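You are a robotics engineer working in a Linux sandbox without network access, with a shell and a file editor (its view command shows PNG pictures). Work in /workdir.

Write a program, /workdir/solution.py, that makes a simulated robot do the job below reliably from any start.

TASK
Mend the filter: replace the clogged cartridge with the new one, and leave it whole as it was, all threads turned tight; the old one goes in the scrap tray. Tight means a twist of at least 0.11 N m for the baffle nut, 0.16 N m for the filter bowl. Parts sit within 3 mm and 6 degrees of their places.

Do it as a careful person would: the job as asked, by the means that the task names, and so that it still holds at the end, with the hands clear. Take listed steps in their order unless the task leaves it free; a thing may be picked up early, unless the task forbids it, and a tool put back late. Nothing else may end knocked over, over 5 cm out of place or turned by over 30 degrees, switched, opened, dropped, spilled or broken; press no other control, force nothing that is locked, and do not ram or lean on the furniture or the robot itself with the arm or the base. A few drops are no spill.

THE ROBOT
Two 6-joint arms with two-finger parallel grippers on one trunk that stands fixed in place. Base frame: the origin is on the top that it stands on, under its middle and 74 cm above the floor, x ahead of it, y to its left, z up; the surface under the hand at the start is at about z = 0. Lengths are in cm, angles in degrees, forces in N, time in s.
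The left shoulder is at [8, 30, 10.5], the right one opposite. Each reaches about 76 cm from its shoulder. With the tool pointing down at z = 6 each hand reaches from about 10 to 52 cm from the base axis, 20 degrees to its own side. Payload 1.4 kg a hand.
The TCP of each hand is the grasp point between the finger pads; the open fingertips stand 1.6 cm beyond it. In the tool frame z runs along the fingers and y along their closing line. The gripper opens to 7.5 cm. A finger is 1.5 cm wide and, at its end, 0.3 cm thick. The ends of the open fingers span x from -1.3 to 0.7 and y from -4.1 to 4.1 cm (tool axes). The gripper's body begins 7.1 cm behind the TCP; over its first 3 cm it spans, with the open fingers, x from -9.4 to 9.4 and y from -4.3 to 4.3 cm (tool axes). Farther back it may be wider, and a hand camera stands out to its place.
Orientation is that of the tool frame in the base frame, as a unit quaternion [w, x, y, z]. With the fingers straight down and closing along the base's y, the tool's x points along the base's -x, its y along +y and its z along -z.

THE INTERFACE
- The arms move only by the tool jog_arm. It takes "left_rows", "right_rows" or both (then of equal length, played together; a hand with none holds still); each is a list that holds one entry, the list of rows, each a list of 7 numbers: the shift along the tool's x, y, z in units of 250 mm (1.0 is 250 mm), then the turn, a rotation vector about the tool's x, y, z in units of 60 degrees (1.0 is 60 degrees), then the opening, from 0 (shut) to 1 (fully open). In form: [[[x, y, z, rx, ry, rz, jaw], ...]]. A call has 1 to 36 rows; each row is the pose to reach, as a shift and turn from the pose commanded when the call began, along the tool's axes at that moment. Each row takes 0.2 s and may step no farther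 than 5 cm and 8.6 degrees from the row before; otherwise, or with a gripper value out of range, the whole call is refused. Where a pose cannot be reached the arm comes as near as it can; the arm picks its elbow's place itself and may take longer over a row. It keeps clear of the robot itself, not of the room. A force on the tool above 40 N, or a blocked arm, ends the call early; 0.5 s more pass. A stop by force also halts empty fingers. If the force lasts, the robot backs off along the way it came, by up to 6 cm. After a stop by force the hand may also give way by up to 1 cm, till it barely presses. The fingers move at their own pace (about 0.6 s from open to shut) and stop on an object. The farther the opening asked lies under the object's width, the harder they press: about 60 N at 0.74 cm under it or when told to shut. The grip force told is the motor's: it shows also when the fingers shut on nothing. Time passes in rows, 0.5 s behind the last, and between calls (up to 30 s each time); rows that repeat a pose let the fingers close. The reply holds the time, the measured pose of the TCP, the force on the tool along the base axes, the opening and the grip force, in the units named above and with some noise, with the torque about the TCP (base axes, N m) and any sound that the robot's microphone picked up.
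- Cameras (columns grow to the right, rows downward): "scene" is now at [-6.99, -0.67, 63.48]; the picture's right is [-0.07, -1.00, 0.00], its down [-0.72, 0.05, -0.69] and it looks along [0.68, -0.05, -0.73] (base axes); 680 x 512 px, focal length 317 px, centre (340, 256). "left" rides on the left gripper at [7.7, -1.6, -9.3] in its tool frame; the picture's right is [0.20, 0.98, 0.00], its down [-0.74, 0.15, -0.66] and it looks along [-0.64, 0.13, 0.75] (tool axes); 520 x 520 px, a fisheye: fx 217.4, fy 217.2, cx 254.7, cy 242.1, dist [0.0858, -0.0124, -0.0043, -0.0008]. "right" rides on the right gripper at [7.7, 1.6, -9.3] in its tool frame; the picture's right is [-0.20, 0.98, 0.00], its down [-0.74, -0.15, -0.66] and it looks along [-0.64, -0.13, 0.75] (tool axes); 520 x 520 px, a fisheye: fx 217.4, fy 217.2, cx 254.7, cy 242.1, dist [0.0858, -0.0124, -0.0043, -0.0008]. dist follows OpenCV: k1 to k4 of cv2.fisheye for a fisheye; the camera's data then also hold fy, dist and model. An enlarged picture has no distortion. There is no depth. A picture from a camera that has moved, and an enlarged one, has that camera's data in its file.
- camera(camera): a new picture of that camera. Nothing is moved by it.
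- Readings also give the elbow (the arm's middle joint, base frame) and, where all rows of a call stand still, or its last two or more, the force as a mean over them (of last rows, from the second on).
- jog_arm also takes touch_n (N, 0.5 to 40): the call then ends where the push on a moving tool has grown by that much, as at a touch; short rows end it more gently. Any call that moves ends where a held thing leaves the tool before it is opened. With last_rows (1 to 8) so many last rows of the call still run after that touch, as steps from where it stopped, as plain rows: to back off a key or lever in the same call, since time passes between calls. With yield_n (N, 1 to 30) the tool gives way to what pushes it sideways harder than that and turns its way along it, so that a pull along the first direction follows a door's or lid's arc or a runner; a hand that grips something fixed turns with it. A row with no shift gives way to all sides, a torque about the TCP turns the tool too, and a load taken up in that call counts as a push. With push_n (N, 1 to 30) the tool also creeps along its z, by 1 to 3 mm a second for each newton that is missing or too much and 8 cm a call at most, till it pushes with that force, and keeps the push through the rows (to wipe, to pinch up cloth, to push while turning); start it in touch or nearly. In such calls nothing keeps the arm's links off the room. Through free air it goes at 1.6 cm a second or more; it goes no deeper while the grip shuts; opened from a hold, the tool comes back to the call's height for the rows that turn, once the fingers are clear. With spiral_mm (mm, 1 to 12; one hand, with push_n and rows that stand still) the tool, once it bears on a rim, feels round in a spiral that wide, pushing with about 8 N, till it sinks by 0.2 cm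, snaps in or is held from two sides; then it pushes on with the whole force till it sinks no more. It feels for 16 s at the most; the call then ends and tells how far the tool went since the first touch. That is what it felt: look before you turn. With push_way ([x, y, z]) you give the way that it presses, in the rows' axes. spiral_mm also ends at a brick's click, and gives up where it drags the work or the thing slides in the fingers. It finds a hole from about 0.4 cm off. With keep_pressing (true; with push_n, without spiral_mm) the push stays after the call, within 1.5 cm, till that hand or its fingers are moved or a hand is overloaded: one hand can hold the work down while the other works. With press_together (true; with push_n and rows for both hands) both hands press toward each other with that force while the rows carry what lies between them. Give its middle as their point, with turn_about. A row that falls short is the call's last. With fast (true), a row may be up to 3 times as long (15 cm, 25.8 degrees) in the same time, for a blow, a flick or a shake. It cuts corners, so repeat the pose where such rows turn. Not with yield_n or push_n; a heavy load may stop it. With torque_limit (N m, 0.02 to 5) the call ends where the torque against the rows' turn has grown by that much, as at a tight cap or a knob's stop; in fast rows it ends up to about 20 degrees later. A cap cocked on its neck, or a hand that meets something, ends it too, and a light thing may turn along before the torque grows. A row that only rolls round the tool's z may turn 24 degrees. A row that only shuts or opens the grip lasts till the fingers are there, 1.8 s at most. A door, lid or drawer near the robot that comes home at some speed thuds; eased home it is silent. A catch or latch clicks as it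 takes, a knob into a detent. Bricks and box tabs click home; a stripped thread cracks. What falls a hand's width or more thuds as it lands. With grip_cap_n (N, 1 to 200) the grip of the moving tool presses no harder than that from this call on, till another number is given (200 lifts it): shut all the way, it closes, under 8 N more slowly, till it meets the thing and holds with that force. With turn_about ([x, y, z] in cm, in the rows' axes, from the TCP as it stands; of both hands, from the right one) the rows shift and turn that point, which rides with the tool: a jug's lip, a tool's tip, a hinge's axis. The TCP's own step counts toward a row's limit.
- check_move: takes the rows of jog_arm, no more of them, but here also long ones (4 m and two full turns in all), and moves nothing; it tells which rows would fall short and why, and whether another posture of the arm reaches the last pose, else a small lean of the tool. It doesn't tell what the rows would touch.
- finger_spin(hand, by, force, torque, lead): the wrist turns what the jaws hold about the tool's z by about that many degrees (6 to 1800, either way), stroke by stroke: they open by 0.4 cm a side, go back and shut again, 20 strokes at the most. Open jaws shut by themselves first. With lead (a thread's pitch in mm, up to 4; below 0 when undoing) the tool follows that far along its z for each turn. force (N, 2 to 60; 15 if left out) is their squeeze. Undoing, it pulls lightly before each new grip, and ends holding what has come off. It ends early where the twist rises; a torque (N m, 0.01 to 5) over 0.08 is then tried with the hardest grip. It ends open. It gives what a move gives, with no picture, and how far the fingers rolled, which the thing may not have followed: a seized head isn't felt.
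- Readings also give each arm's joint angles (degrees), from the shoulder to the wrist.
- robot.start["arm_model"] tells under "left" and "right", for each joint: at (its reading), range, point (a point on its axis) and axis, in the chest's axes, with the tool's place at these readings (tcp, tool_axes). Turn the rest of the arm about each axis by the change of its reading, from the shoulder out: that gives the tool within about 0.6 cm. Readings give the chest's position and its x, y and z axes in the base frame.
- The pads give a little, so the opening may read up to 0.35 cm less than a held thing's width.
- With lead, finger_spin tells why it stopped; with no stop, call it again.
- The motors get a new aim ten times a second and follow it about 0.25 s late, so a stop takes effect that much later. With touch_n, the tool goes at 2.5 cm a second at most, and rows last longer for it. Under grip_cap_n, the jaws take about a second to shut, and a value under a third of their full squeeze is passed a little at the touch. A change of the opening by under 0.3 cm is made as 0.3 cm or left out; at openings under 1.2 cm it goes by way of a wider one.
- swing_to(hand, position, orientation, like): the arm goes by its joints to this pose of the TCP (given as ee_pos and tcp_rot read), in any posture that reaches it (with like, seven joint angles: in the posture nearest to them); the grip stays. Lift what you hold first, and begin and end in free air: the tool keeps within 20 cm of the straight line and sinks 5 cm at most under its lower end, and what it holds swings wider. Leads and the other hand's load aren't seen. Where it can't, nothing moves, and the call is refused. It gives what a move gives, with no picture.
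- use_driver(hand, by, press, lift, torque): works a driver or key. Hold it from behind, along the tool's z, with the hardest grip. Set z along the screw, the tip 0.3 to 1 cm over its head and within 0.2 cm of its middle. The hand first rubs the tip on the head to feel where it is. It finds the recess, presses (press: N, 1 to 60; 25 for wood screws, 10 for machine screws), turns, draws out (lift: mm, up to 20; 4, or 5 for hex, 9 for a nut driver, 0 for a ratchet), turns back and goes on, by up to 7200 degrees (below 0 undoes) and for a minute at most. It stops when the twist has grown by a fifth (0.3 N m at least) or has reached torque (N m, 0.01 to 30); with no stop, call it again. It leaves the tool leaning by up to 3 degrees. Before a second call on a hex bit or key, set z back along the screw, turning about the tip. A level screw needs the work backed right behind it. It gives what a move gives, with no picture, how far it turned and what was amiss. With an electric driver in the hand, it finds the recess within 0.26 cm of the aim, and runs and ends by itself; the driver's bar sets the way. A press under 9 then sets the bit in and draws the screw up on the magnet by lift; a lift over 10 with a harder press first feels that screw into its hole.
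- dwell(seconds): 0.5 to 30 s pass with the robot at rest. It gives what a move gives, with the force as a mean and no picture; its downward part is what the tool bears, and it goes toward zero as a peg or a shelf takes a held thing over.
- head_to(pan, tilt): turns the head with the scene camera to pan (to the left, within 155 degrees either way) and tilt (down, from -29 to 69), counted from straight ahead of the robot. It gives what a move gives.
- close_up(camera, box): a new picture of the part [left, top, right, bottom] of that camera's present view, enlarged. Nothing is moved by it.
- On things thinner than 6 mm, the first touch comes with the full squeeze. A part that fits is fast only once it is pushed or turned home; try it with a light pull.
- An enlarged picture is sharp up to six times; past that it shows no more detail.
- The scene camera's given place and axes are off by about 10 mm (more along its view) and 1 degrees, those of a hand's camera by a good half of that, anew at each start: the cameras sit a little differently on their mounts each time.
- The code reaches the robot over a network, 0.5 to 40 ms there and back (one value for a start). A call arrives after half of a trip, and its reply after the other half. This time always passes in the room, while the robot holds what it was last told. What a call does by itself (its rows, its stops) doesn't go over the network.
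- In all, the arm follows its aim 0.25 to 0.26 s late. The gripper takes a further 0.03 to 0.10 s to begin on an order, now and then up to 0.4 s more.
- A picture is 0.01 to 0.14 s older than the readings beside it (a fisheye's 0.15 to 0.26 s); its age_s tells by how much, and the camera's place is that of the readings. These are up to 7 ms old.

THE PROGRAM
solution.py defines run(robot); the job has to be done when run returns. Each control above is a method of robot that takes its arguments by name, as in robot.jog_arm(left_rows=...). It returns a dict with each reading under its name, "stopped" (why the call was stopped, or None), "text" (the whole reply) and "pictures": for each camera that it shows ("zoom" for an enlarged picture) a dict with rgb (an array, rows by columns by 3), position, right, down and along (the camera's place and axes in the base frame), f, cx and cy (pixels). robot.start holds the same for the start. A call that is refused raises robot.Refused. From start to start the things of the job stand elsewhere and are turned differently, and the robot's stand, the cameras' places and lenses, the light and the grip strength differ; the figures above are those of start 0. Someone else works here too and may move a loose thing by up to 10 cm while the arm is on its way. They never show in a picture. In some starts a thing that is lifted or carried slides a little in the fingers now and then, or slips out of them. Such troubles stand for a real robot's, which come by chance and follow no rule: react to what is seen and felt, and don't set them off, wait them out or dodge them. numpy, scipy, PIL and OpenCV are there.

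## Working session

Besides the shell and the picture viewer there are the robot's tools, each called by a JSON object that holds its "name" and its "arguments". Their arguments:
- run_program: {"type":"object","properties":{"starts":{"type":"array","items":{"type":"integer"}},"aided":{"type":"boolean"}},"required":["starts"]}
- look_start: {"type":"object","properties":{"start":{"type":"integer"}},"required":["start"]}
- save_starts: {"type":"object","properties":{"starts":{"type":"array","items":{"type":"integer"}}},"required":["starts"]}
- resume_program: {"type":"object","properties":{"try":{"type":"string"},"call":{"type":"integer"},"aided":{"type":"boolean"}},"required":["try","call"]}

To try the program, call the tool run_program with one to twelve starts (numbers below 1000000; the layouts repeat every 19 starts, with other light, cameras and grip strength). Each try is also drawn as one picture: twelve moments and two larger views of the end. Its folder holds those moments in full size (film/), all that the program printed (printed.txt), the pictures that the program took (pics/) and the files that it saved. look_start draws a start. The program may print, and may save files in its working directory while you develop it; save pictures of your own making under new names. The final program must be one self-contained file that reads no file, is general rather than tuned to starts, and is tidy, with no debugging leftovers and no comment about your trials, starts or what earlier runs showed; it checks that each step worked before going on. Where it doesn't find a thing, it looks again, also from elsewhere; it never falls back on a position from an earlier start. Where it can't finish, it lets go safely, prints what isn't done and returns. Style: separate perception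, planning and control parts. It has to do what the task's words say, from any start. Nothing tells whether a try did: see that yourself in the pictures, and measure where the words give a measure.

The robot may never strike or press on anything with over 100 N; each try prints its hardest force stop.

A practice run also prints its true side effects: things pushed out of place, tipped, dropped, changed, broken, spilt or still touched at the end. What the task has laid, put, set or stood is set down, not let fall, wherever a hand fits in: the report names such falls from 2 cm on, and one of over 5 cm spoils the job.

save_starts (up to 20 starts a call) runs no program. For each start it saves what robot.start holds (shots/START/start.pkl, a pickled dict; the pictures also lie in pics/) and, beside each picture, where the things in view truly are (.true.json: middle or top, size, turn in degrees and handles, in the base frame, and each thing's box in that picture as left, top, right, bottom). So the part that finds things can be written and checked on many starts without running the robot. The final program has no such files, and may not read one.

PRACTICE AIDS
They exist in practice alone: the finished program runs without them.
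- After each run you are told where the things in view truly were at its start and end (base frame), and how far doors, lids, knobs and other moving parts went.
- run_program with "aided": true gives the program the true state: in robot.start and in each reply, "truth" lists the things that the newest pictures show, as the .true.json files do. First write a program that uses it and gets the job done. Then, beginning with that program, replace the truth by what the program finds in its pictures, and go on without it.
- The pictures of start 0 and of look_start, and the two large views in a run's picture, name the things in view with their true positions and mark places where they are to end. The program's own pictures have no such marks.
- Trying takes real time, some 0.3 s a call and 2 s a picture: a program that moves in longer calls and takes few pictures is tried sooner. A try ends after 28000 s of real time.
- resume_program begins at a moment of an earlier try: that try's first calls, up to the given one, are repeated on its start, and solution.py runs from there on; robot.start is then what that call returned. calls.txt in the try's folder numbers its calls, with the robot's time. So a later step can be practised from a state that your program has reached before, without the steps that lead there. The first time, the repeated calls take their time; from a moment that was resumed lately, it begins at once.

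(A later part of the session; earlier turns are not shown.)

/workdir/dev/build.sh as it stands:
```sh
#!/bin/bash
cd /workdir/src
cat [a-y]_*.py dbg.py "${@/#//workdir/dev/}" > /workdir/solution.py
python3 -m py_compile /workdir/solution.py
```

```bash
cd /workdir; cat src/a_head.py; cat src/d_plan.py; cat dev/over.sh; cat dev/sum.sh; cat dev/t60.py; cat dev/t62.py
```

```text
"""Replaces the clogged cartridge of the air filter on the service board.

Lengths are in cm and angles in degrees unless a name says otherwise.  Poses are
4 x 4 matrices in the board frame: its origin lies on the table under the filter,
x runs to the board's far edge and z up.
"""
import re
from contextlib import contextmanager, suppress
from dataclasses import dataclass
from functools import cached_property
from itertools import chain, combinations, product

import cv2
import numpy as np
from scipy.ndimage import gaussian_filter, map_coordinates
from scipy.spatial.transform import Rotation

BOARD_HALF = (11.0, 25.0)
BOARD_TOP = 0.8
TRAY_HALF = (5.5, 4.25)
TRAY_HEIGHT = 2.8
TRAY_FLOOR = 0.4
FULL_OPENING = 7.5
CAMERA = np.array([7.7, 0.0, -9.3])       # about where a hand camera rides on its tool
FINGERTIP = np.array([0.52, 3.9, 1.44])   # the corner of an open finger that its camera sees
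FINGER_SECTIONS = [(1.7, -0.7, 0.45), (-1.0, -3.2, 1.4), (-3.2, -6.0, 2.2), (-5.4, -9.5, 2.9)]   # z, back x, thickness
UP = np.array([0.0, 0.0, 1.0])


class Trouble(Exception):
    """A step of the job that cannot be done."""


class Setback(Trouble):
    """A step that went wrong and may be tried again."""


# ---------------------------------------------------------------- geometry

def rotation(rotvec):
    return cv2.Rodrigues(np.asarray(rotvec, float))[0]


def rotvec_of(matrix):
    return Rotation.from_matrix(matrix[:3, :3]).as_rotvec()


def pose(position=(0, 0, 0), axes=None):
    matrix = np.eye(4)
    matrix[:3, 3] = position
    if axes is not None:
        matrix[:3, :3] = axes
    return matrix


def inverse(matrix):
    return pose(-matrix[:3, 3] @ matrix[:3, :3], matrix[:3, :3].T)


def transform(matrix, points):
    return np.asarray(points, float) @ matrix[:3, :3].T + matrix[:3, 3]


def unit(vectors):
    return vectors / np.maximum(np.linalg.norm(vectors, axis=-1, keepdims=True), 1e-12)


def nudged(matrix, step):
    """The pose shifted by step[:3] and turned in place by step[3:] (radians)."""
    return pose(matrix[:3, 3] + step[:3], rotation(step[3:]) @ matrix[:3, :3])


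def difference(goal, start):
    """The step that nudges start to goal."""
    return np.r_[goal[:3, 3] - start[:3, 3], rotvec_of(goal[:3, :3] @ start[:3, :3].T)]


def distance_between(one, other):
    return np.linalg.norm(one[:3, 3] - other[:3, 3])


def raised(matrix, height):
    return pose(height * UP) @ matrix


def upright(position, yaw=0.0):
    return pose(position, rotation(np.radians(yaw) * UP))


def yaw_of(matrix):
    return np.degrees(np.arctan2(-matrix[0, 1], matrix[1, 1]))


def tool_pose(position, yaw, lean):
    """Fingers down, the camera behind the heading yaw, the tips leaning out along it."""
    axes = np.diag([-1.0, 1.0, -1.0]) @ rotation([0.0, -np.radians(lean), 0.0])
    return upright(position, yaw) @ pose(axes=axes)


def line(start, goal, stride, turn=7.5):
    """Poses from start (left out) to goal, so many centimetres and degrees apart at most."""
    spin = np.radians(yaw_of(goal) - yaw_of(start)) * np.r_[0, 0, 0, UP]
    step = difference(nudged(goal, -spin), start)
    angle = np.degrees(np.linalg.norm(spin) + np.linalg.norm(step[3:]))
    count = int(max(np.linalg.norm(step[:3]) / stride, angle / turn)) + 1
    return [nudged(nudged(start, step * k / count), spin * k / count) for k in range(1, count + 1)]


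def is_on_axis(point):
    """Whether a point lies on or over the filter."""
    return np.hypot(*point[:2]) < 1.5


def box_distance(beyond):
    """The signed distance to a box, from how far a point lies beyond each pair of its faces."""
    return np.linalg.norm(np.maximum(beyond, 0), axis=-1) + np.minimum(beyond.max(axis=-1), 0)


def cross_matrix(v):
    return np.array([[0, -v[2], v[1]], [v[2], 0, -v[0]], [-v[1], v[0], 0]])



STUD_TOP = 9.5
HEAD_BOXES = np.array([(3.65, 3.65, 1.9), (2.6, 2.6, 5.0), (1.4, 4.2, 4.4), (0.3, 0.3, STUD_TOP)])   # half x, half y, top
LEANS = (20, 28, 36)
HOVER = 1.0             # the gap under a part or a fingertip before it comes down


def gripper_points(side, opening):
    """Points on the fingers, their racks, the wrist and the camera, in the tool frame."""
    def solid(near, far, sections):
        return [(x, y, z) for x0, x1, y0, y1, z in np.linspace(near, far, sections)
                for x in np.linspace(x0, x1, int((x1 - x0) / 1.5) + 2)
                for y in np.linspace(y0, y1, int(abs(y1 - y0) / 1.5) + 2)]

    half = opening / 2
    rack, lens = max(half + 2.7, 7 - half), -1.6 if side == "left" else 1.6
    points = []
    for sign in (-1, 1):
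        points += solid((-0.6, 0.7, sign * half, sign * (half + 0.35), 1.6),
                        (-9.5, 0.7, sign * half, sign * (half + 2.7), -5.4), 7)
    points += solid((-9.5, 0.7, -rack, rack, -5.8), (-9.5, 0.7, -rack, rack, -7.1), 2)
    points += solid((-7.4, -1.4, -3, 3, -9), (-7.4, -1.4, -3, 3, -24), 6)
    points += solid((6, 9.4, lens - 1.6, lens + 1.6, -7.7), (6, 9.4, lens - 1.6, lens + 1.6, -11), 3)
    return np.vstack([points, np.linspace((-1, 0, -12), (7, lens, -9.3), 6)])


def opening_for(part):
    return min(part.width + 2.2, FULL_OPENING)


def nominal_hold(part, lean):
    """The part's pose in the tool frame when it is gripped upright at this lean."""
    return pose([0, 0, part.depth]) @ inverse(tool_pose(part.hold * UP, 0, lean))


def holding(hold, foot, yaw):
    """The tool pose with this yaw that stands a part, so held, upright at foot."""
    return upright(foot, yaw - yaw_of(inverse(hold))) @ inverse(hold)


class Scene:
    """Where the things are that no hand carries, and how far a shape keeps from them."""

    def __init__(self):
        self.places = {part: upright(part.seat * UP) for part in (OLD, NUT, BOWL, GUARD)}
        self.yaws = {}          # how each part was turned when it was last set down

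    def foot(self, thing):
        return self.places[thing][:3, 3].copy()

    def is_mounted(self, thing):
        return thing in self.places and is_on_axis(self.foot(thing))

    def is_scrapped(self, part):
        return np.all(np.abs(transform(inverse(self.places[TRAY]), self.foot(part))[:2]) < TRAY_HALF)

    def loose(self):
        """The things that stand about, off the filter."""
        return [thing for thing in self.places
                if not self.is_mounted(thing) and not (thing is OLD and self.is_scrapped(OLD))]

    def possible_spots(self, thing):
        """Where a thing may stand: near its noted place, or else anywhere about the board or on the filter."""
        spots = plane_grid((0, 0), 13, 28, BOARD_TOP, 1.0 if thing is TRAY else 0.5).reshape(-1, 3)
        spots = spots[np.abs(spots[:, :2]).max(axis=1) > 2.5 + min(thing.radius, 3)]
        spots[np.any(np.abs(spots[:, :2]) > BOARD_HALF, axis=1), 2] = 0
        for other in self.places.keys() - {thing, TRAY}:
            spots = spots[np.linalg.norm(spots - self.foot(other), axis=1) > other.radius]
        if thing in self.places:
            return spots[np.linalg.norm(spots - self.foot(thing), axis=1) < 11]
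        if thing is TRAY:
            return spots
        return np.vstack([spots, np.arange(thing.seat, self.top() + 0.2, 0.2)[:, None] * UP])

    @contextmanager
    def supposing(self, part, place):
        """The scene, for a while, with a part at another place; None takes it away."""
        kept = self.places
        self.places = {thing: at for thing, at in {**kept, part: place}.items() if at is not None}
        yield
        self.places = kept

    def top(self):
        """The height of the filter as far as it is built up."""
        return max([STUD_TOP] + [self.foot(part)[2] + part.height for part in self.places if self.is_mounted(part)])

    def clearance(self, points, ignoring=None):
        """ignoring is a loose part that is about to be touched."""
        x, y, z = points.T
        gaps = [z + 0.8, 0.89 * (11.5 + 0.5 * z - x), np.maximum(34 - np.abs(y), z - 15)]
        gaps += [box_distance(np.abs(points) - box) for box in HEAD_BOXES]
        gaps += [thing.distance(transform(inverse(place), points))
                 for thing, place in self.places.items() if thing is not ignoring]
        return min(gap.min() for gap in gaps)

    def route(self, shape, start, goal):
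        """Poses that take the shape from start to goal as low as it safely goes, like a taut string."""
        path = [start] + line(start, goal, 1.5)
        heights = []
        for tool in path:
            points = transform(tool, shape)
            rise = next((rise for rise in np.arange(0, 20, 0.5) if self.clearance(points + rise * UP) > 0.9), 20)
            heights.append(tool[2, 3] + rise + 0.5 * (rise > 0))
        taut = list(heights)
        for i, j in combinations(range(len(path)), 2):
            taut[i:j + 1] = np.maximum(taut[i:j + 1], np.linspace(heights[i], heights[j], j + 1 - i))
        return [raised(tool, height - tool[2, 3]) for tool, height in zip(path, taut)] + [goal]


class Planner:
    """Chooses hands, grips and places; a merit of 1 means ample room and reach."""

    def __init__(self, scene, arms):
        self.scene, self.arms = scene, arms
        self.failures = []      # the hand, the place and the yaw of approaches that came to nothing

    def has_failed_at(self, foot):
        return any(np.linalg.norm(place - foot) < 2 for _, place, _ in self.failures)

    def best_yaw(self, side, part, hold, foot):
        """The merit and the yaw of the best way to take or leave a part that stands at foot."""
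        arm = self.arms[side]
        if is_on_axis(foot):
            tool = holding(hold, foot, arm.heading(foot))
            lift = self.scene.top() + HOVER + part.slack - foot[2]
            return min(1.0, arm.margin(tool), arm.margin(raised(tool, lift))), arm.heading(foot)
        sight = np.linspace(CAMERA, transform(hold, part.height / 2 * UP), 8)
        shape = np.vstack([gripper_points(side, opening_for(part)), sight])
        options = []
        for swing in range(-90, 91, 15):
            yaw = arm.heading(foot) + swing
            tool = holding(hold, foot, yaw)
            points = transform(tool, shape)
            room = min(self.scene.clearance(points + rise * UP, part) for rise in (0, 2, 4, 6))
            failed = sum(hand == side and np.linalg.norm(place - foot) < 2 and abs(angle - yaw) < 20
                         for hand, place, angle in self.failures)
            options.append((min(room / 2, 1.0) - abs(swing) / 900 - 0.3 * failed, yaw, tool))
        best = (-np.inf, None)
        for room, yaw, tool in sorted(options, key=lambda option: -option[0]):
            if room > best[0]:
                merit = min(room, arm.margin(tool), arm.margin(raised(tool, part.height + 2)))
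                best = max(best, (merit, yaw), key=lambda option: option[0])
        return best

    def choose(self, part, feet, favourite="left"):
        """The merit, the hand and the lean that serve the part best at all of these places."""
        best = (-np.inf, None, None)
        for side, lean in product(sorted(self.arms, key=lambda side: side != favourite), LEANS):
            cost = (lean - LEANS[0]) / 100 + 0.2 * (side != favourite)
            if 1 - cost > best[0]:
                merit = min(self.best_yaw(side, part, nominal_hold(part, lean), foot)[0] for foot in feet)
                best = max(best, (merit - cost, side, lean), key=lambda option: option[0])
        return best

    def hindrance(self, part, feet):
        """The loose part that is best moved aside for a hand to get at this one, if any."""
        best = (self.choose(part, feet)[0] + 0.2, None)
        for other in self.scene.loose():
            if other not in (part, TRAY):
                merit = self.choose(other, [self.scene.foot(other)])[0]
                with self.scene.supposing(other, None):
                    merit = min(merit, self.choose(part, feet)[0])
                best = max(best, (merit, other), key=lambda option: option[0])
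        return best[1]

    def parking_spot(self, side, part, hold):
        """A free spot on the board that this hand reaches and that leaves the other parts within reach."""
        scene = self.scene
        spots = plane_grid((-0.5, 0), 7, 21, BOARD_TOP, 1.75).reshape(-1, 3)
        room = [(np.hypot(*spots.T[:2]) - HEAD_BOXES[0, 0] - part.radius) / (4.5 + 0.3 * part.height),
                (np.hypot(*(spots - self.arms[side].points[0]).T[:2]) - 17) / 8]
        room += [0.3 + np.linalg.norm(spots - place, axis=1) / 8 for _, place, _ in self.failures]
        for thing in scene.loose():
            beside = transform(inverse(scene.places[thing]), spots + UP)
            inside = thing is TRAY and np.all(np.abs(beside[:, :2]) < TRAY_HALF, axis=1)
            gap = np.where(inside, 0, thing.distance(beside)) - part.radius
            room.append(gap / (3.5 + 0.35 * max(part.height, thing.height)))
        rank = np.minimum(np.min(room, axis=0), 1) - np.linalg.norm(spots - (-2, 9, 0), axis=1) / 200
        errands = [(OLD, self.tray_spot()) if thing is TRAY else (thing, scene.foot(thing)) for thing in scene.loose()]

        def access():
            return np.array([self.choose(other, [foot])[0] for other, foot in errands])

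        best, unhindered = (-np.inf, None), access()
        for k in np.argsort(-rank)[:90]:
            if rank[k] < best[0]:
                break
            merit = min(rank[k], self.best_yaw(side, part, hold, spots[k])[0])
            if merit > best[0]:
                with scene.supposing(part, pose(spots[k])):
                    merit = min(merit, 1.1 + (access() - unhindered).min(initial=0))
            best = max(best, (merit, spots[k]), key=lambda option: option[0])
        return best[1]

    def tray_spot(self):
        return self.scene.foot(TRAY) + TRAY_FLOOR * UP


def seating_offsets(yaw):
    """Small level shifts to try a part at, the likeliest first; errors are greatest along the hand's yaw."""
    grid = [(0.15 * (i + j % 2 / 2), 0.13 * j, 0) for i in range(-4, 5) for j in range(-3, 4)]
    return transform(upright((0, 0, 0), yaw), sorted(grid, key=lambda shift: np.hypot(shift[0], 1.5 * shift[1]))[:27])


#!/bin/bash
for d in /workdir/runs/$1*; do echo "$(basename $d) $(grep -E '^(PULL|CLICK|TIGHT)' $d/log.txt | sed -E 's/filter |baffle |stroke |TIGHT |drag //g; s/ True//' | tr '\n' ';') seats: $(grep SEAT $d/log.txt | awk '{print $3}' | uniq -c | awk '{printf "%s ",$1}') slides: $(grep HOLD $d/log.txt | awk '$4<-0.22{printf "%s%s ",$3,$4}') low: $(grep HOLD $d/log.txt | awk '$6<0.3{printf "%s%s ",$3,$6}') search: $(grep -c SEARCH $d/log.txt) setb: $(grep -c SETBACK $d/log.txt) $(grep 'STEP end' $d/log.txt | awk '{print $3}')"; done
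#!/bin/bash
for d in /workdir/runs/$1*; do echo "== $(basename $d)"; grep -E "$2" $d/log.txt | cut -c1-${3:-170}; done
import pickle,glob,sys,numpy as np
def load(f):
    with open(f,"rb") as h:
        while True:
            try: yield pickle.load(h)
            except EOFError: return
for d in sorted(sum([glob.glob("/workdir/runs/%s*"%a) for a in sys.argv[1:]],[])):
    out=[];last=None
    try: recs=list((r["t"],r["name"],r["part"],r["truth"]) for r in load(d+"/log.pkl"))
    except FileNotFoundError: continue
    steps=[l.split() for l in open(d+"/log.txt") if l.startswith("STEP")]
    tb=[float(next(w for w in s if w[0]=="t" and w[1:].isdigit())[1:]) for s in steps if "bowl" in s and "filter" in s and "put_on" in s]
    if not tb: continue
    for t,name,part,tr in recs:
        if t<tb[0]-3 or not tr: continue
        g={x["name"]:x for x in tr}
        v=tuple((g[n]["yaw"] if n in g else None) for n in ("baffle nut","filter bowl"))
        if v[0] is not None and v[0]!=last:
            out.append("t+%.0f %s/%s nut %s"%(t-tb[0],name,part.split()[-1] if part else "",v[0])); last=v[0]
    print(d.split("/")[-1], " | ".join(out))
import pickle,glob,sys,re,numpy as np
def load(f):
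    with open(f,"rb") as h:
        while True:
            try: yield pickle.load(h)
            except EOFError: return
def wrap(a): return (a+180)%360-180
# how far each threaded part turns, against the head, after it was tightened
for d in sorted(sum([glob.glob("/workdir/runs/%s*"%a) for a in sys.argv[1:]],[])):
    try: L=open(d+"/log.txt").read().split("\n")
    except FileNotFoundError: continue
    recs=[(r["t"],{x["name"]:x for x in r["truth"]}) for r in load(d+"/log.pkl") if r["truth"]]
    out=[]
    for name in ("baffle nut","filter bowl"):
        ks=[k for k,l in enumerate(L) if l.startswith("TIGHT "+name)]
        if not ks: continue
        k=ks[-1]; t=float(re.search(r" t(\d+) ",L[k-1])[1]); y=re.search(r" y(-?[\d.]+) t\d+$",L[k-1])
        later=[(tt,g[name]["yaw"],g["filter head"]["yaw"]) for tt,g in recs if tt>t and name in g and "filter head" in g]
        if not later: continue
        out.append("%s %s release %+.0f later %+.0f"%(name.split()[-1],L[k].split("Tz")[1].split()[0],wrap(later[0][1]-float(y[1])) if y else np.nan,wrap(later[-1][1]-later[-1][2]-later[0][1]+later[0][2])))
    print(d.split("/")[-1]," | ".join(out))
```

```bash
cd /workdir; dev/build.sh && echo built; wc -l solution.py
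```

```text
built
1764 solution.py
```

{"name": "run_program", "arguments": {"starts": [77,78,79,80], "aided": true}}

```text
start 77: the program ran to its end; ended at 1207 s after 632 calls; force stops 0; side effects: none; picture: runs/052_start77/film.png
truly, at the start (base frame, cm): cartridge middle [29.5, 12.0, 2.5], turned -21.0 degrees; baffle nut middle [29.0, 4.0, 9.0], turned -90.0 degrees; filter bowl middle [29.0, 4.0, 9.0], turned -90.0 degrees; bowl guard middle [29.0, 4.0, 7.9], turned -90.0 degrees; scrap tray top [33.5, -13.5, 1.2], turned -90.0 degrees; scrap tray middle [33.5, -13.5, 2.2], turned -90.0 degrees; yellow cloth middle [21.6, -43.0, 1.7], its own corners [[31.7, -40.4, 0.8], [29.6, -48.5, 0.1], [16.4, -46.5, 0.1], [16.7, -32.9, 0.1]], 29% lying open; filter leaflet middle [53.1, 6.9, 13.3], turned -87.0 degrees; grey t-shirt middle [25.7, 51.7, 4.4], its own corners (two of the hem, then the upper outer ends) [[26.6, 42.3, 0.4], [23.8, 52.7, 0.2], [38.6, 43.6, 1.2], [19.8, 44.8, 0.1]], the middle of its top edge [29.0, 62.7, 0.4], 12% lying open; filter head middle [29.0, 4.0, 5.2], turned -90.0 degrees; filter service board middle [29.0, 4.0, 1.0], turned -90.0 degrees
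truly, at the end (base frame, cm): cartridge middle [29.1, 4.0, 6.6], turned 21.0 degrees; baffle nut middle [29.0, 4.0, 9.0], turned 75.0 degrees; filter bowl middle [29.0, 4.0, 9.0], turned 86.0 degrees; bowl guard middle [29.0, 4.0, 7.9], turned -90.0 degrees; clogged cartridge middle [33.5, -13.8, 2.9], turned -142.0 degrees; scrap tray top [33.5, -13.5, 1.2], turned -90.0 degrees; yellow cloth middle [21.6, -43.0, 1.7], its own corners [[31.7, -40.4, 0.8], [29.6, -48.5, 0.1], [16.4, -46.5, 0.1], [16.7, -32.9, 0.1]], 29% lying open; grey t-shirt middle [25.7, 51.7, 4.4], its own corners (two of the hem, then the upper outer ends) [[26.6, 42.3, 0.4], [23.8, 52.7, 0.2], [38.6, 43.6, 1.2], [19.8, 44.8, 0.1]], the middle of its top edge [29.0, 62.7, 0.4], 12% lying open; scrap tray middle [33.5, -13.5, 2.2], turned -90.0 degrees; filter head middle [29.0, 4.0, 5.2], turned -91.0 degrees; filter service board middle [29.0, 4.0, 1.0], turned -90.0 degrees; filter leaflet middle [53.1, 6.9, 13.3], turned -87.0 degrees
SETBACK the filter bowl has slid to the fingertips t959
Done: the filter is mended.

start 78: the program ran to its end; ended at 1162 s after 589 calls; force stops 0; side effects: none; picture: runs/052_start78/film.png
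truly, at the start (base frame, cm): cartridge middle [40.6, 22.6, 2.5], turned -75.0 degrees; baffle nut middle [34.0, 14.0, 9.0], turned -90.0 degrees; filter bowl middle [34.0, 14.0, 9.0], turned -90.0 degrees; bowl guard middle [34.0, 14.0, 7.9], turned -90.0 degrees; clogged cartridge middle [34.0, 14.0, 6.6], turned -90.0 degrees; scrap tray top [38.5, -3.5, 1.2], turned -90.0 degrees; yellow cloth middle [26.6, -33.0, 1.7], its own corners [[36.7, -30.4, 0.8], [34.6, -38.5, 0.1], [21.4, -36.5, 0.1], [21.7, -22.9, 0.1]], 29% lying open; filter head middle [34.0, 14.0, 5.2], turned -90.0 degrees; filter service board middle [34.0, 14.0, 1.0], turned -90.0 degrees; scrap tray middle [38.5, -3.5, 2.2], turned -90.0 degrees; filter leaflet middle [60.6, 9.4, 13.3], turned -91.0 degrees; grey t-shirt middle [30.7, 61.7, 4.4], its own corners (two of the hem, then the upper outer ends) [[31.6, 52.3, 0.4], [28.8, 62.7, 0.2], [43.6, 53.6, 1.2], [24.8, 54.8, 0.1]], the middle of its top edge [34.0, 72.7, 0.4], 12% lying open
truly, at the end (base frame, cm): cartridge middle [34.0, 13.9, 6.6], turned -98.0 degrees; baffle nut middle [34.0, 14.0, 9.0], turned 68.0 degrees; filter bowl middle [34.0, 14.0, 9.0], turned 89.0 degrees; bowl guard middle [34.0, 14.0, 7.9], turned -89.0 degrees; clogged cartridge middle [38.4, -3.6, 2.9], turned -61.0 degrees; scrap tray top [38.5, -3.5, 1.2], turned -90.0 degrees; yellow cloth middle [26.6, -33.0, 1.7], its own corners [[36.7, -30.4, 0.8], [34.6, -38.5, 0.1], [21.4, -36.5, 0.1], [21.7, -22.9, 0.1]], 29% lying open; filter head middle [34.0, 14.0, 5.2], turned -91.0 degrees; grey t-shirt middle [30.7, 61.7, 4.4], its own corners (two of the hem, then the upper outer ends) [[31.6, 52.3, 0.4], [28.8, 62.7, 0.2], [43.6, 53.6, 1.2],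 [24.8, 54.8, 0.1]], the middle of its top edge [34.0, 72.7, 0.4], 12% lying open; filter service board middle [34.0, 14.0, 1.0], turned -90.0 degrees; scrap tray middle [38.5, -3.5, 2.2], turned -90.0 degrees; filter leaflet middle [60.6, 9.4, 13.3], turned -91.0 degrees
Done: the filter is mended.

start 79: the program ran to its end; ended at 1203 s after 612 calls; force stops 0; side effects: none; picture: runs/052_start79/film.png
truly, at the start (base frame, cm): cartridge middle [36.1, 12.8, 2.5], turned -68.0 degrees; baffle nut middle [34.0, 4.0, 9.0], turned -90.0 degrees; filter bowl middle [34.0, 4.0, 9.0], turned -90.0 degrees; bowl guard middle [34.0, 4.0, 7.9], turned -90.0 degrees; scrap tray top [38.5, -13.5, 1.2], turned -90.0 degrees; scrap tray middle [38.5, -13.5, 2.2], turned -90.0 degrees; yellow cloth middle [26.6, -43.0, 1.7], its own corners [[36.7, -40.4, 0.8], [34.6, -48.5, 0.1], [21.4, -46.5, 0.1], [21.7, -32.9, 0.1]], 29% lying open; grey t-shirt middle [30.7, 51.7, 4.4], its own corners (two of the hem, then the upper outer ends) [[31.6, 42.3, 0.4], [28.8, 52.7, 0.2], [43.6, 43.6, 1.2], [24.8, 44.8, 0.1]], the middle of its top edge [34.0, 62.7, 0.4], 12% lying open; filter head middle [34.0, 4.0, 5.2], turned -90.0 degrees; filter service board middle [34.0, 4.0, 1.0], turned -90.0 degrees; filter leaflet middle [60.2, -1.9, 13.3], turned -95.0 degrees
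truly, at the end (base frame, cm): cartridge middle [34.0, 3.9, 6.6], turned -57.0 degrees; baffle nut middle [34.0, 4.0, 9.0], turned 80.0 degrees; filter bowl middle [34.0, 4.0, 9.0], turned 89.0 degrees; bowl guard middle [34.0, 4.0, 7.9], turned -90.0 degrees; clogged cartridge middle [38.3, -13.7, 2.9], turned -127.0 degrees; scrap tray top [38.5, -13.5, 1.2], turned -90.0 degrees; yellow cloth middle [26.6, -43.0, 1.7], its own corners [[36.7, -40.4, 0.8], [34.6, -48.5, 0.1], [21.4, -46.5, 0.1], [21.7, -32.9, 0.1]], 29% lying open; grey t-shirt middle [30.7, 51.7, 4.4], its own corners (two of the hem, then the upper outer ends) [[31.6, 42.3, 0.4], [28.8, 52.7, 0.2], [43.6, 43.6, 1.2], [24.8, 44.8, 0.1]], the middle of its top edge [34.0, 62.7, 0.4], 12% lying open; scrap tray middle [38.5, -13.5, 2.2], turned -90.0 degrees; filter head middle [34.0, 4.0, 5.2], turned -90.0 degrees; filter service board middle [34.0, 4.0, 1.0], turned -90.0 degrees
Done: the filter is mended.

start 80: the program ran to its end; ended at 1188 s after 600 calls; force stops 0; side effects: none; picture: runs/052_start80/film.png
truly, at the start (base frame, cm): cartridge middle [29.8, 14.2, 2.5], turned -107.0 degrees; baffle nut middle [34.0, -1.0, 9.0], turned -90.0 degrees; filter bowl middle [34.0, -1.0, 9.0], turned -90.0 degrees; bowl guard middle [34.0, -1.0, 7.9], turned -90.0 degrees; scrap tray top [38.5, -18.5, 1.2], turned -90.0 degrees; scrap tray middle [38.5, -18.5, 2.2], turned -90.0 degrees; grey t-shirt middle [30.7, 46.7, 4.4], its own corners (two of the hem, then the upper outer ends) [[31.6, 37.3, 0.4], [28.8, 47.7, 0.2], [43.6, 38.6, 1.2], [24.8, 39.8, 0.1]], the middle of its top edge [34.0, 57.7, 0.4], 12% lying open; yellow cloth middle [26.6, -48.0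, 1.7], its own corners [[36.7, -45.4, 0.8], [34.6, -53.5, 0.1], [21.4, -51.5, 0.1], [21.7, -37.9, 0.1]], 29% lying open; filter leaflet middle [60.0, -6.9, 13.3], turned -86.0 degrees; filter head middle [34.0, -1.0, 5.2], turned -90.0 degrees; filter service board middle [34.0, -1.0, 1.0], turned -90.0 degrees
truly, at the end (base frame, cm): cartridge middle [34.0, -1.0, 6.6], turned -119.0 degrees; baffle nut middle [34.0, -1.0, 9.0], turned 72.0 degrees; filter bowl middle [34.0, -1.0, 9.0], turned 93.0 degrees; bowl guard middle [34.0, -1.0, 7.9], turned -89.0 degrees; clogged cartridge middle [38.4, -18.6, 2.9], turned -130.0 degrees; scrap tray top [38.5, -18.5, 1.2], turned -90.0 degrees; grey t-shirt middle [30.7, 46.7, 4.4], its own corners (two of the hem, then the upper outer ends) [[31.6, 37.3, 0.4], [28.8, 47.7, 0.2], [43.6, 38.6, 1.2], [24.8, 39.8, 0.1]], the middle of its top edge [34.0, 57.7, 0.4], 12% lying open; yellow cloth middle [26.6, -48.0, 1.7], its own corners [[36.7, -45.4, 0.8], [34.6, -53.5, 0.1], [21.4, -51.5, 0.1], [21.7, -37.9, 0.1]], 29% lying open; scrap tray middle [38.5, -18.5, 2.2], turned -90.0 degrees; filter head middle [34.0, -1.0, 5.2], turned -91.0 degrees; filter service board middle [34.0, -1.0, 1.0], turned -90.0 degrees; filter leaflet middle [60.0, -6.9, 13.3], turned -86.0 degrees; folded grey t-shirt middle [15.4, 73.1, 2.9], turned -89.0 degrees
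Done: the filter is mended.
```

```bash
cd /workdir; dev/over.sh 052; python3 dev/t60.py 052; python3 dev/t62.py 052; dev/sum.sh 052 'SEAT filter' 200
```

```text
052_start77 PULL 16;nut 18 +77 Tz 0.42 0.03;bowl 9 +67 Tz 0.45 0.04;CLICK 17; seats: 3 2 1 1  slides: guard-2.53 bowl-4.20 bowl-0.23  low:  search: 2 setb: 1 t1207
052_start78 PULL 14;nut 18 +90 Tz 0.44 0.02;bowl 9 +68 Tz 0.34 0.04;CLICK 11; seats: 1 4 1 1  slides:  low:  search: 2 setb: 0 t1162
052_start79 PULL 12;nut 18 +80 Tz 0.39 0.03;bowl 9 +67 Tz 0.43 0.04;CLICK 11; seats: 1 2 1 1  slides:  low:  search: 3 setb: 0 t1203
052_start80 PULL 12;nut 18 +78 Tz 0.43 0.05;bowl 9 +56 Tz 0.35 0.04;CLICK 9; seats: 3 2 1 1  slides:  low:  search: 2 setb: 0 t1188
052_start77 t+0 confirm/nut nut 75.0 | t+71 confirm/bowl nut 76.0 | t+83 confirm/bowl nut 75.0
052_start78 t+0 confirm/nut nut 68.0 | t+38 confirm/bowl nut 67.0 | t+116 confirm/bowl nut 68.0 | t+164 confirm/bowl nut 67.0 | t+219 confirm/guard nut 68.0
052_start79 t+0 confirm/nut nut 79.0 | t+232 confirm/guard nut 80.0
052_start80 t+0 confirm/nut nut 72.0
052_start77 nut 0.42 release +0 later +0 | bowl 0.45 release +0 later +1
052_start78 nut 0.44 release +1 later +0 | bowl 0.34 release +0 later +0
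052_start79 nut 0.39 release +0 later +0 | bowl 0.43 release +1 later -1
052_start80 nut 0.43 release +0 later +0 | bowl 0.35 release +0 later +0
== 052_start77
  SEAT filter bowl [0. 0.] at [ 0.04 -0.04] above rest 0.73 ERR [-0.11 -0.06  0.13] y88.0 t0
== 052_start78
  SEAT filter bowl [0. 0.] at [0.07 0.  ] above rest 0.70 ERR [-0.05 -0.02  0.  ] y88.0 t0
== 052_start79
  SEAT filter bowl [0. 0.] at [ 0.03 -0.  ] above rest 0.67 ERR [ 0.03 -0.02  0.07] y89.0 t0
== 052_start80
  SEAT filter bowl [0. 0.] at [-0.04 -0.  ] above rest 0.69 ERR [-0.03  0.02 -0.01] y86.0 t0
```

```bash
cd /workdir; awk 'length>120 {print FILENAME": "FNR": "length}' src/[a-y]_*.py; cat src/b_view.py | head -150
```

```text
src/c_part.py: 185: 124
src/d_plan.py: 4: 122
src/e_hand.py: 121: 121
src/f_job.py: 427: 164

# -------------------------------------------------------------- perception

class View:
    """A picture with its camera's model and pose."""

    def __init__(self, picture, camera_pose=None):
        self.rgb = picture["rgb"]
        self.focal = np.array([picture["f"], picture.get("fy", picture["f"])])
        self.centre = np.array([picture["cx"], picture["cy"]]) - 0.5
        self.dist = picture.get("dist")
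        axes = np.array([picture["right"], picture["down"], picture["along"]]).T
        self.told = pose(picture["position"], Rotation.from_matrix(axes).as_matrix())
        self.pose = self.told if camera_pose is None else camera_pose
        self.smooth = gaussian_filter(self.rgb.astype(np.float32), (0.8, 0.8, 0)) + 4
        self.hidden = cv2.dilate(np.uint8(self.smooth.max(axis=-1) < 10), np.ones((7, 7))) > 0
        self.board_colour = None

    def pixels(self, in_camera):
        if self.dist is None:
            flat = in_camera[..., :2] / np.maximum(in_camera[..., 2:], 1e-3)
        else:
            radius = np.hypot(in_camera[..., 0], in_camera[..., 1]) + 1e-9
            angle = np.arctan2(radius, in_camera[..., 2])
            bend = np.polyval([*self.dist[::-1], 1.0], np.minimum(angle, 1.4) ** 2)
            flat = in_camera[..., :2] * (angle * bend / radius)[..., None]
        return flat * self.focal + self.centre

    def project(self, points, camera_pose=None):
        camera_pose = self.pose if camera_pose is None else camera_pose
        return self.pixels(transform(inverse(camera_pose), points))

    def sample(self, pixels):
        """Smoothed colours at these pixels; black outside the picture."""
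        where = [pixels[..., 1], pixels[..., 0]]
        return np.stack([map_coordinates(self.smooth[..., c], where, order=1, cval=4.0)
                         for c in range(3)], axis=-1)

    def hide(self, points):
        """Leaves what lies behind the hull of these points out of all fits."""
        pixels = np.int32(np.round(np.clip(self.project(points), -4000, 4000)))
        self.hidden |= cv2.fillConvexPoly(np.zeros(self.hidden.shape, np.uint8), cv2.convexHull(pixels), 1) > 0

    def hide_fingers(self, tool, opening):
        for side in (-1, 1):
            sections = [[(x, side * (opening / 2 + y), z) for x in (back, 0.8) for y in (-0.05, thick)]
                        for z, back, thick in FINGER_SECTIONS]
            for near, far in zip(sections, sections[1:]):
                self.hide(transform(tool, near + far))

    def measure_board_colour(self):
        pixels = self.project(plane_grid((0, 0), 10, 24, BOARD_TOP, 1.0).reshape(-1, 3))
        is_open = map_coordinates(self.hidden, pixels.T[::-1], order=0, cval=1) == 0
        return np.median(self.sample(pixels[is_open]), axis=0)

    @cached_property
    def tones(self):
        """How light and how warm each pixel is, compared with the board; NaN where hidden."""
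        colours = self.smooth / self.board_colour
        tones = np.float32(np.stack([np.log(colours).mean(axis=-1), warmth(colours)], axis=-1))
        tones[self.hidden] = np.nan
        return tones

    def resample(self, points):
        """The picture as it falls on a grid of points."""
        pixels = self.project(points).astype(np.float32)
        return cv2.remap(self.smooth, pixels[..., 0], pixels[..., 1], cv2.INTER_LINEAR,
                         borderValue=(4, 4, 4))


def warmth(colours):
    """About 0 on the board, below -0.4 on the blue table, above 0.7 on the yellow tray."""
    return np.log(colours[..., 0] / colours[..., 2])


def plane_grid(centre, half_x, half_y, height, step):
    x, y = np.meshgrid(np.arange(-half_x, half_x + step / 2, step),
                       np.arange(-half_y, half_y + step / 2, step), indexing="ij")
    return np.stack([centre[0] + x, centre[1] + y, np.full_like(x, height)], axis=-1)


def rectangle(half, height, step):
    """Points along the sides of a level rectangle, and the outward direction at each."""
    points, outward = [], []
    for axis, sign in product((0, 1), (-1, 1)):
        along = np.arange(-half[1 - axis] + step, half[1 - axis] - 0.8 * step, step)
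        side = np.full((len(along), 3), height)
        side[:, axis], side[:, 1 - axis] = sign * half[axis], along
        points.append(side)
        outward.append(np.tile(sign * np.eye(3)[axis], (len(along), 1)))
    return np.vstack(points), np.vstack(outward)


def image_normals(view, points, outward, tangents):
    """Where edge points fall in the picture, and the outward normal of the edge there."""
    pixels = view.project(points)
    along = unit(view.project(points + 0.01 * tangents) - pixels)
    normals = np.c_[along[:, 1], -along[:, 0]]
    away = ((view.project(points + 0.01 * outward) - pixels) * normals).sum(axis=1)
    return pixels, normals * np.where(away < 0, -1.0, 1.0)[:, None]


def peak_offsets(strength, offsets):
    """For each row: the offset of its highest peak, between samples, and that peak's height."""
    rows = np.arange(len(strength))
    best = strength[:, 1:-1].argmax(axis=1) + 1
    before, top, after = (strength[rows, best + k] for k in (-1, 0, 1))
    shift = 0.5 * (before - after) / np.minimum(before - 2 * top + after, -1e-6)
    is_peak = (before > 0) & (after > 0) & (top >= before) & (top >= after)
    return offsets[best] + np.clip(shift, -1, 1) * (offsets[1] - offsets[0]), top * is_peak


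def robust_step(residuals, size, scale, stiffness):
    """One Gauss-Newton step that discounts outliers; also the residuals and the information."""
    now = residuals(np.zeros(size))
    slopes = np.array([(residuals(1e-4 * e) - now) / 1e-4 for e in np.eye(size)]).T
    weights = 1 / (1 + (now / scale) ** 2)
    information = slopes.T @ (slopes * weights[:, None]) + np.diag(stiffness)
    return -np.linalg.solve(information, slopes.T @ (weights * now)), now, information


def fit_edges(view, start, spans):
    """Fits the view's pose to the board's edges, which are sought so many pixels away in each round.

    Returns how many edge points agree (0 if too few), the pose and its covariance.
    """
    view.pose = start
    points, outward = rectangle(BOARD_HALF, BOARD_TOP, 0.5)
    tangents = np.cross(UP, outward)
    for span in spans:
        pixels, normals = image_normals(view, points, outward, tangents)
        offsets = np.arange(-span - 4, span + 4.1, 0.5)
        colours = view.sample(pixels[:, None] + offsets[:, None] * normals[:, None])
        tint, lit = warmth(colours), colours.max(axis=-1) > 22
        inner, outer = tint[:, :-12], tint[:, 12:]
        is_rim = ((inner > -0.25) & (inner < 0.5) & (outer < inner - 0.22)
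                  & lit[:, :-12] & lit[:, 12:])
        fall = (colours[:, 5:-7, 0] - colours[:, 7:-5, 0]) * is_rim
        found, height = peak_offsets(fall, offsets[6:-6])
        seen = (height > 4) & (np.convolve(height > 4, np.ones(7), "same") >= 5)    # lone points are seldom the board's
        if seen.sum() < 40:
            return 0, start, None
        targets = (pixels + found[:, None] * normals)[seen]

        def misses(step):
            moved = view.project(points[seen], nudged(view.pose, step))
            return ((moved - targets) * normals[seen]).sum(axis=1)

        for scale in (span / 2, span / 4, span / 8):
            step, miss, information = robust_step(misses, 6, scale, [1] * 3 + [100] * 3)
```

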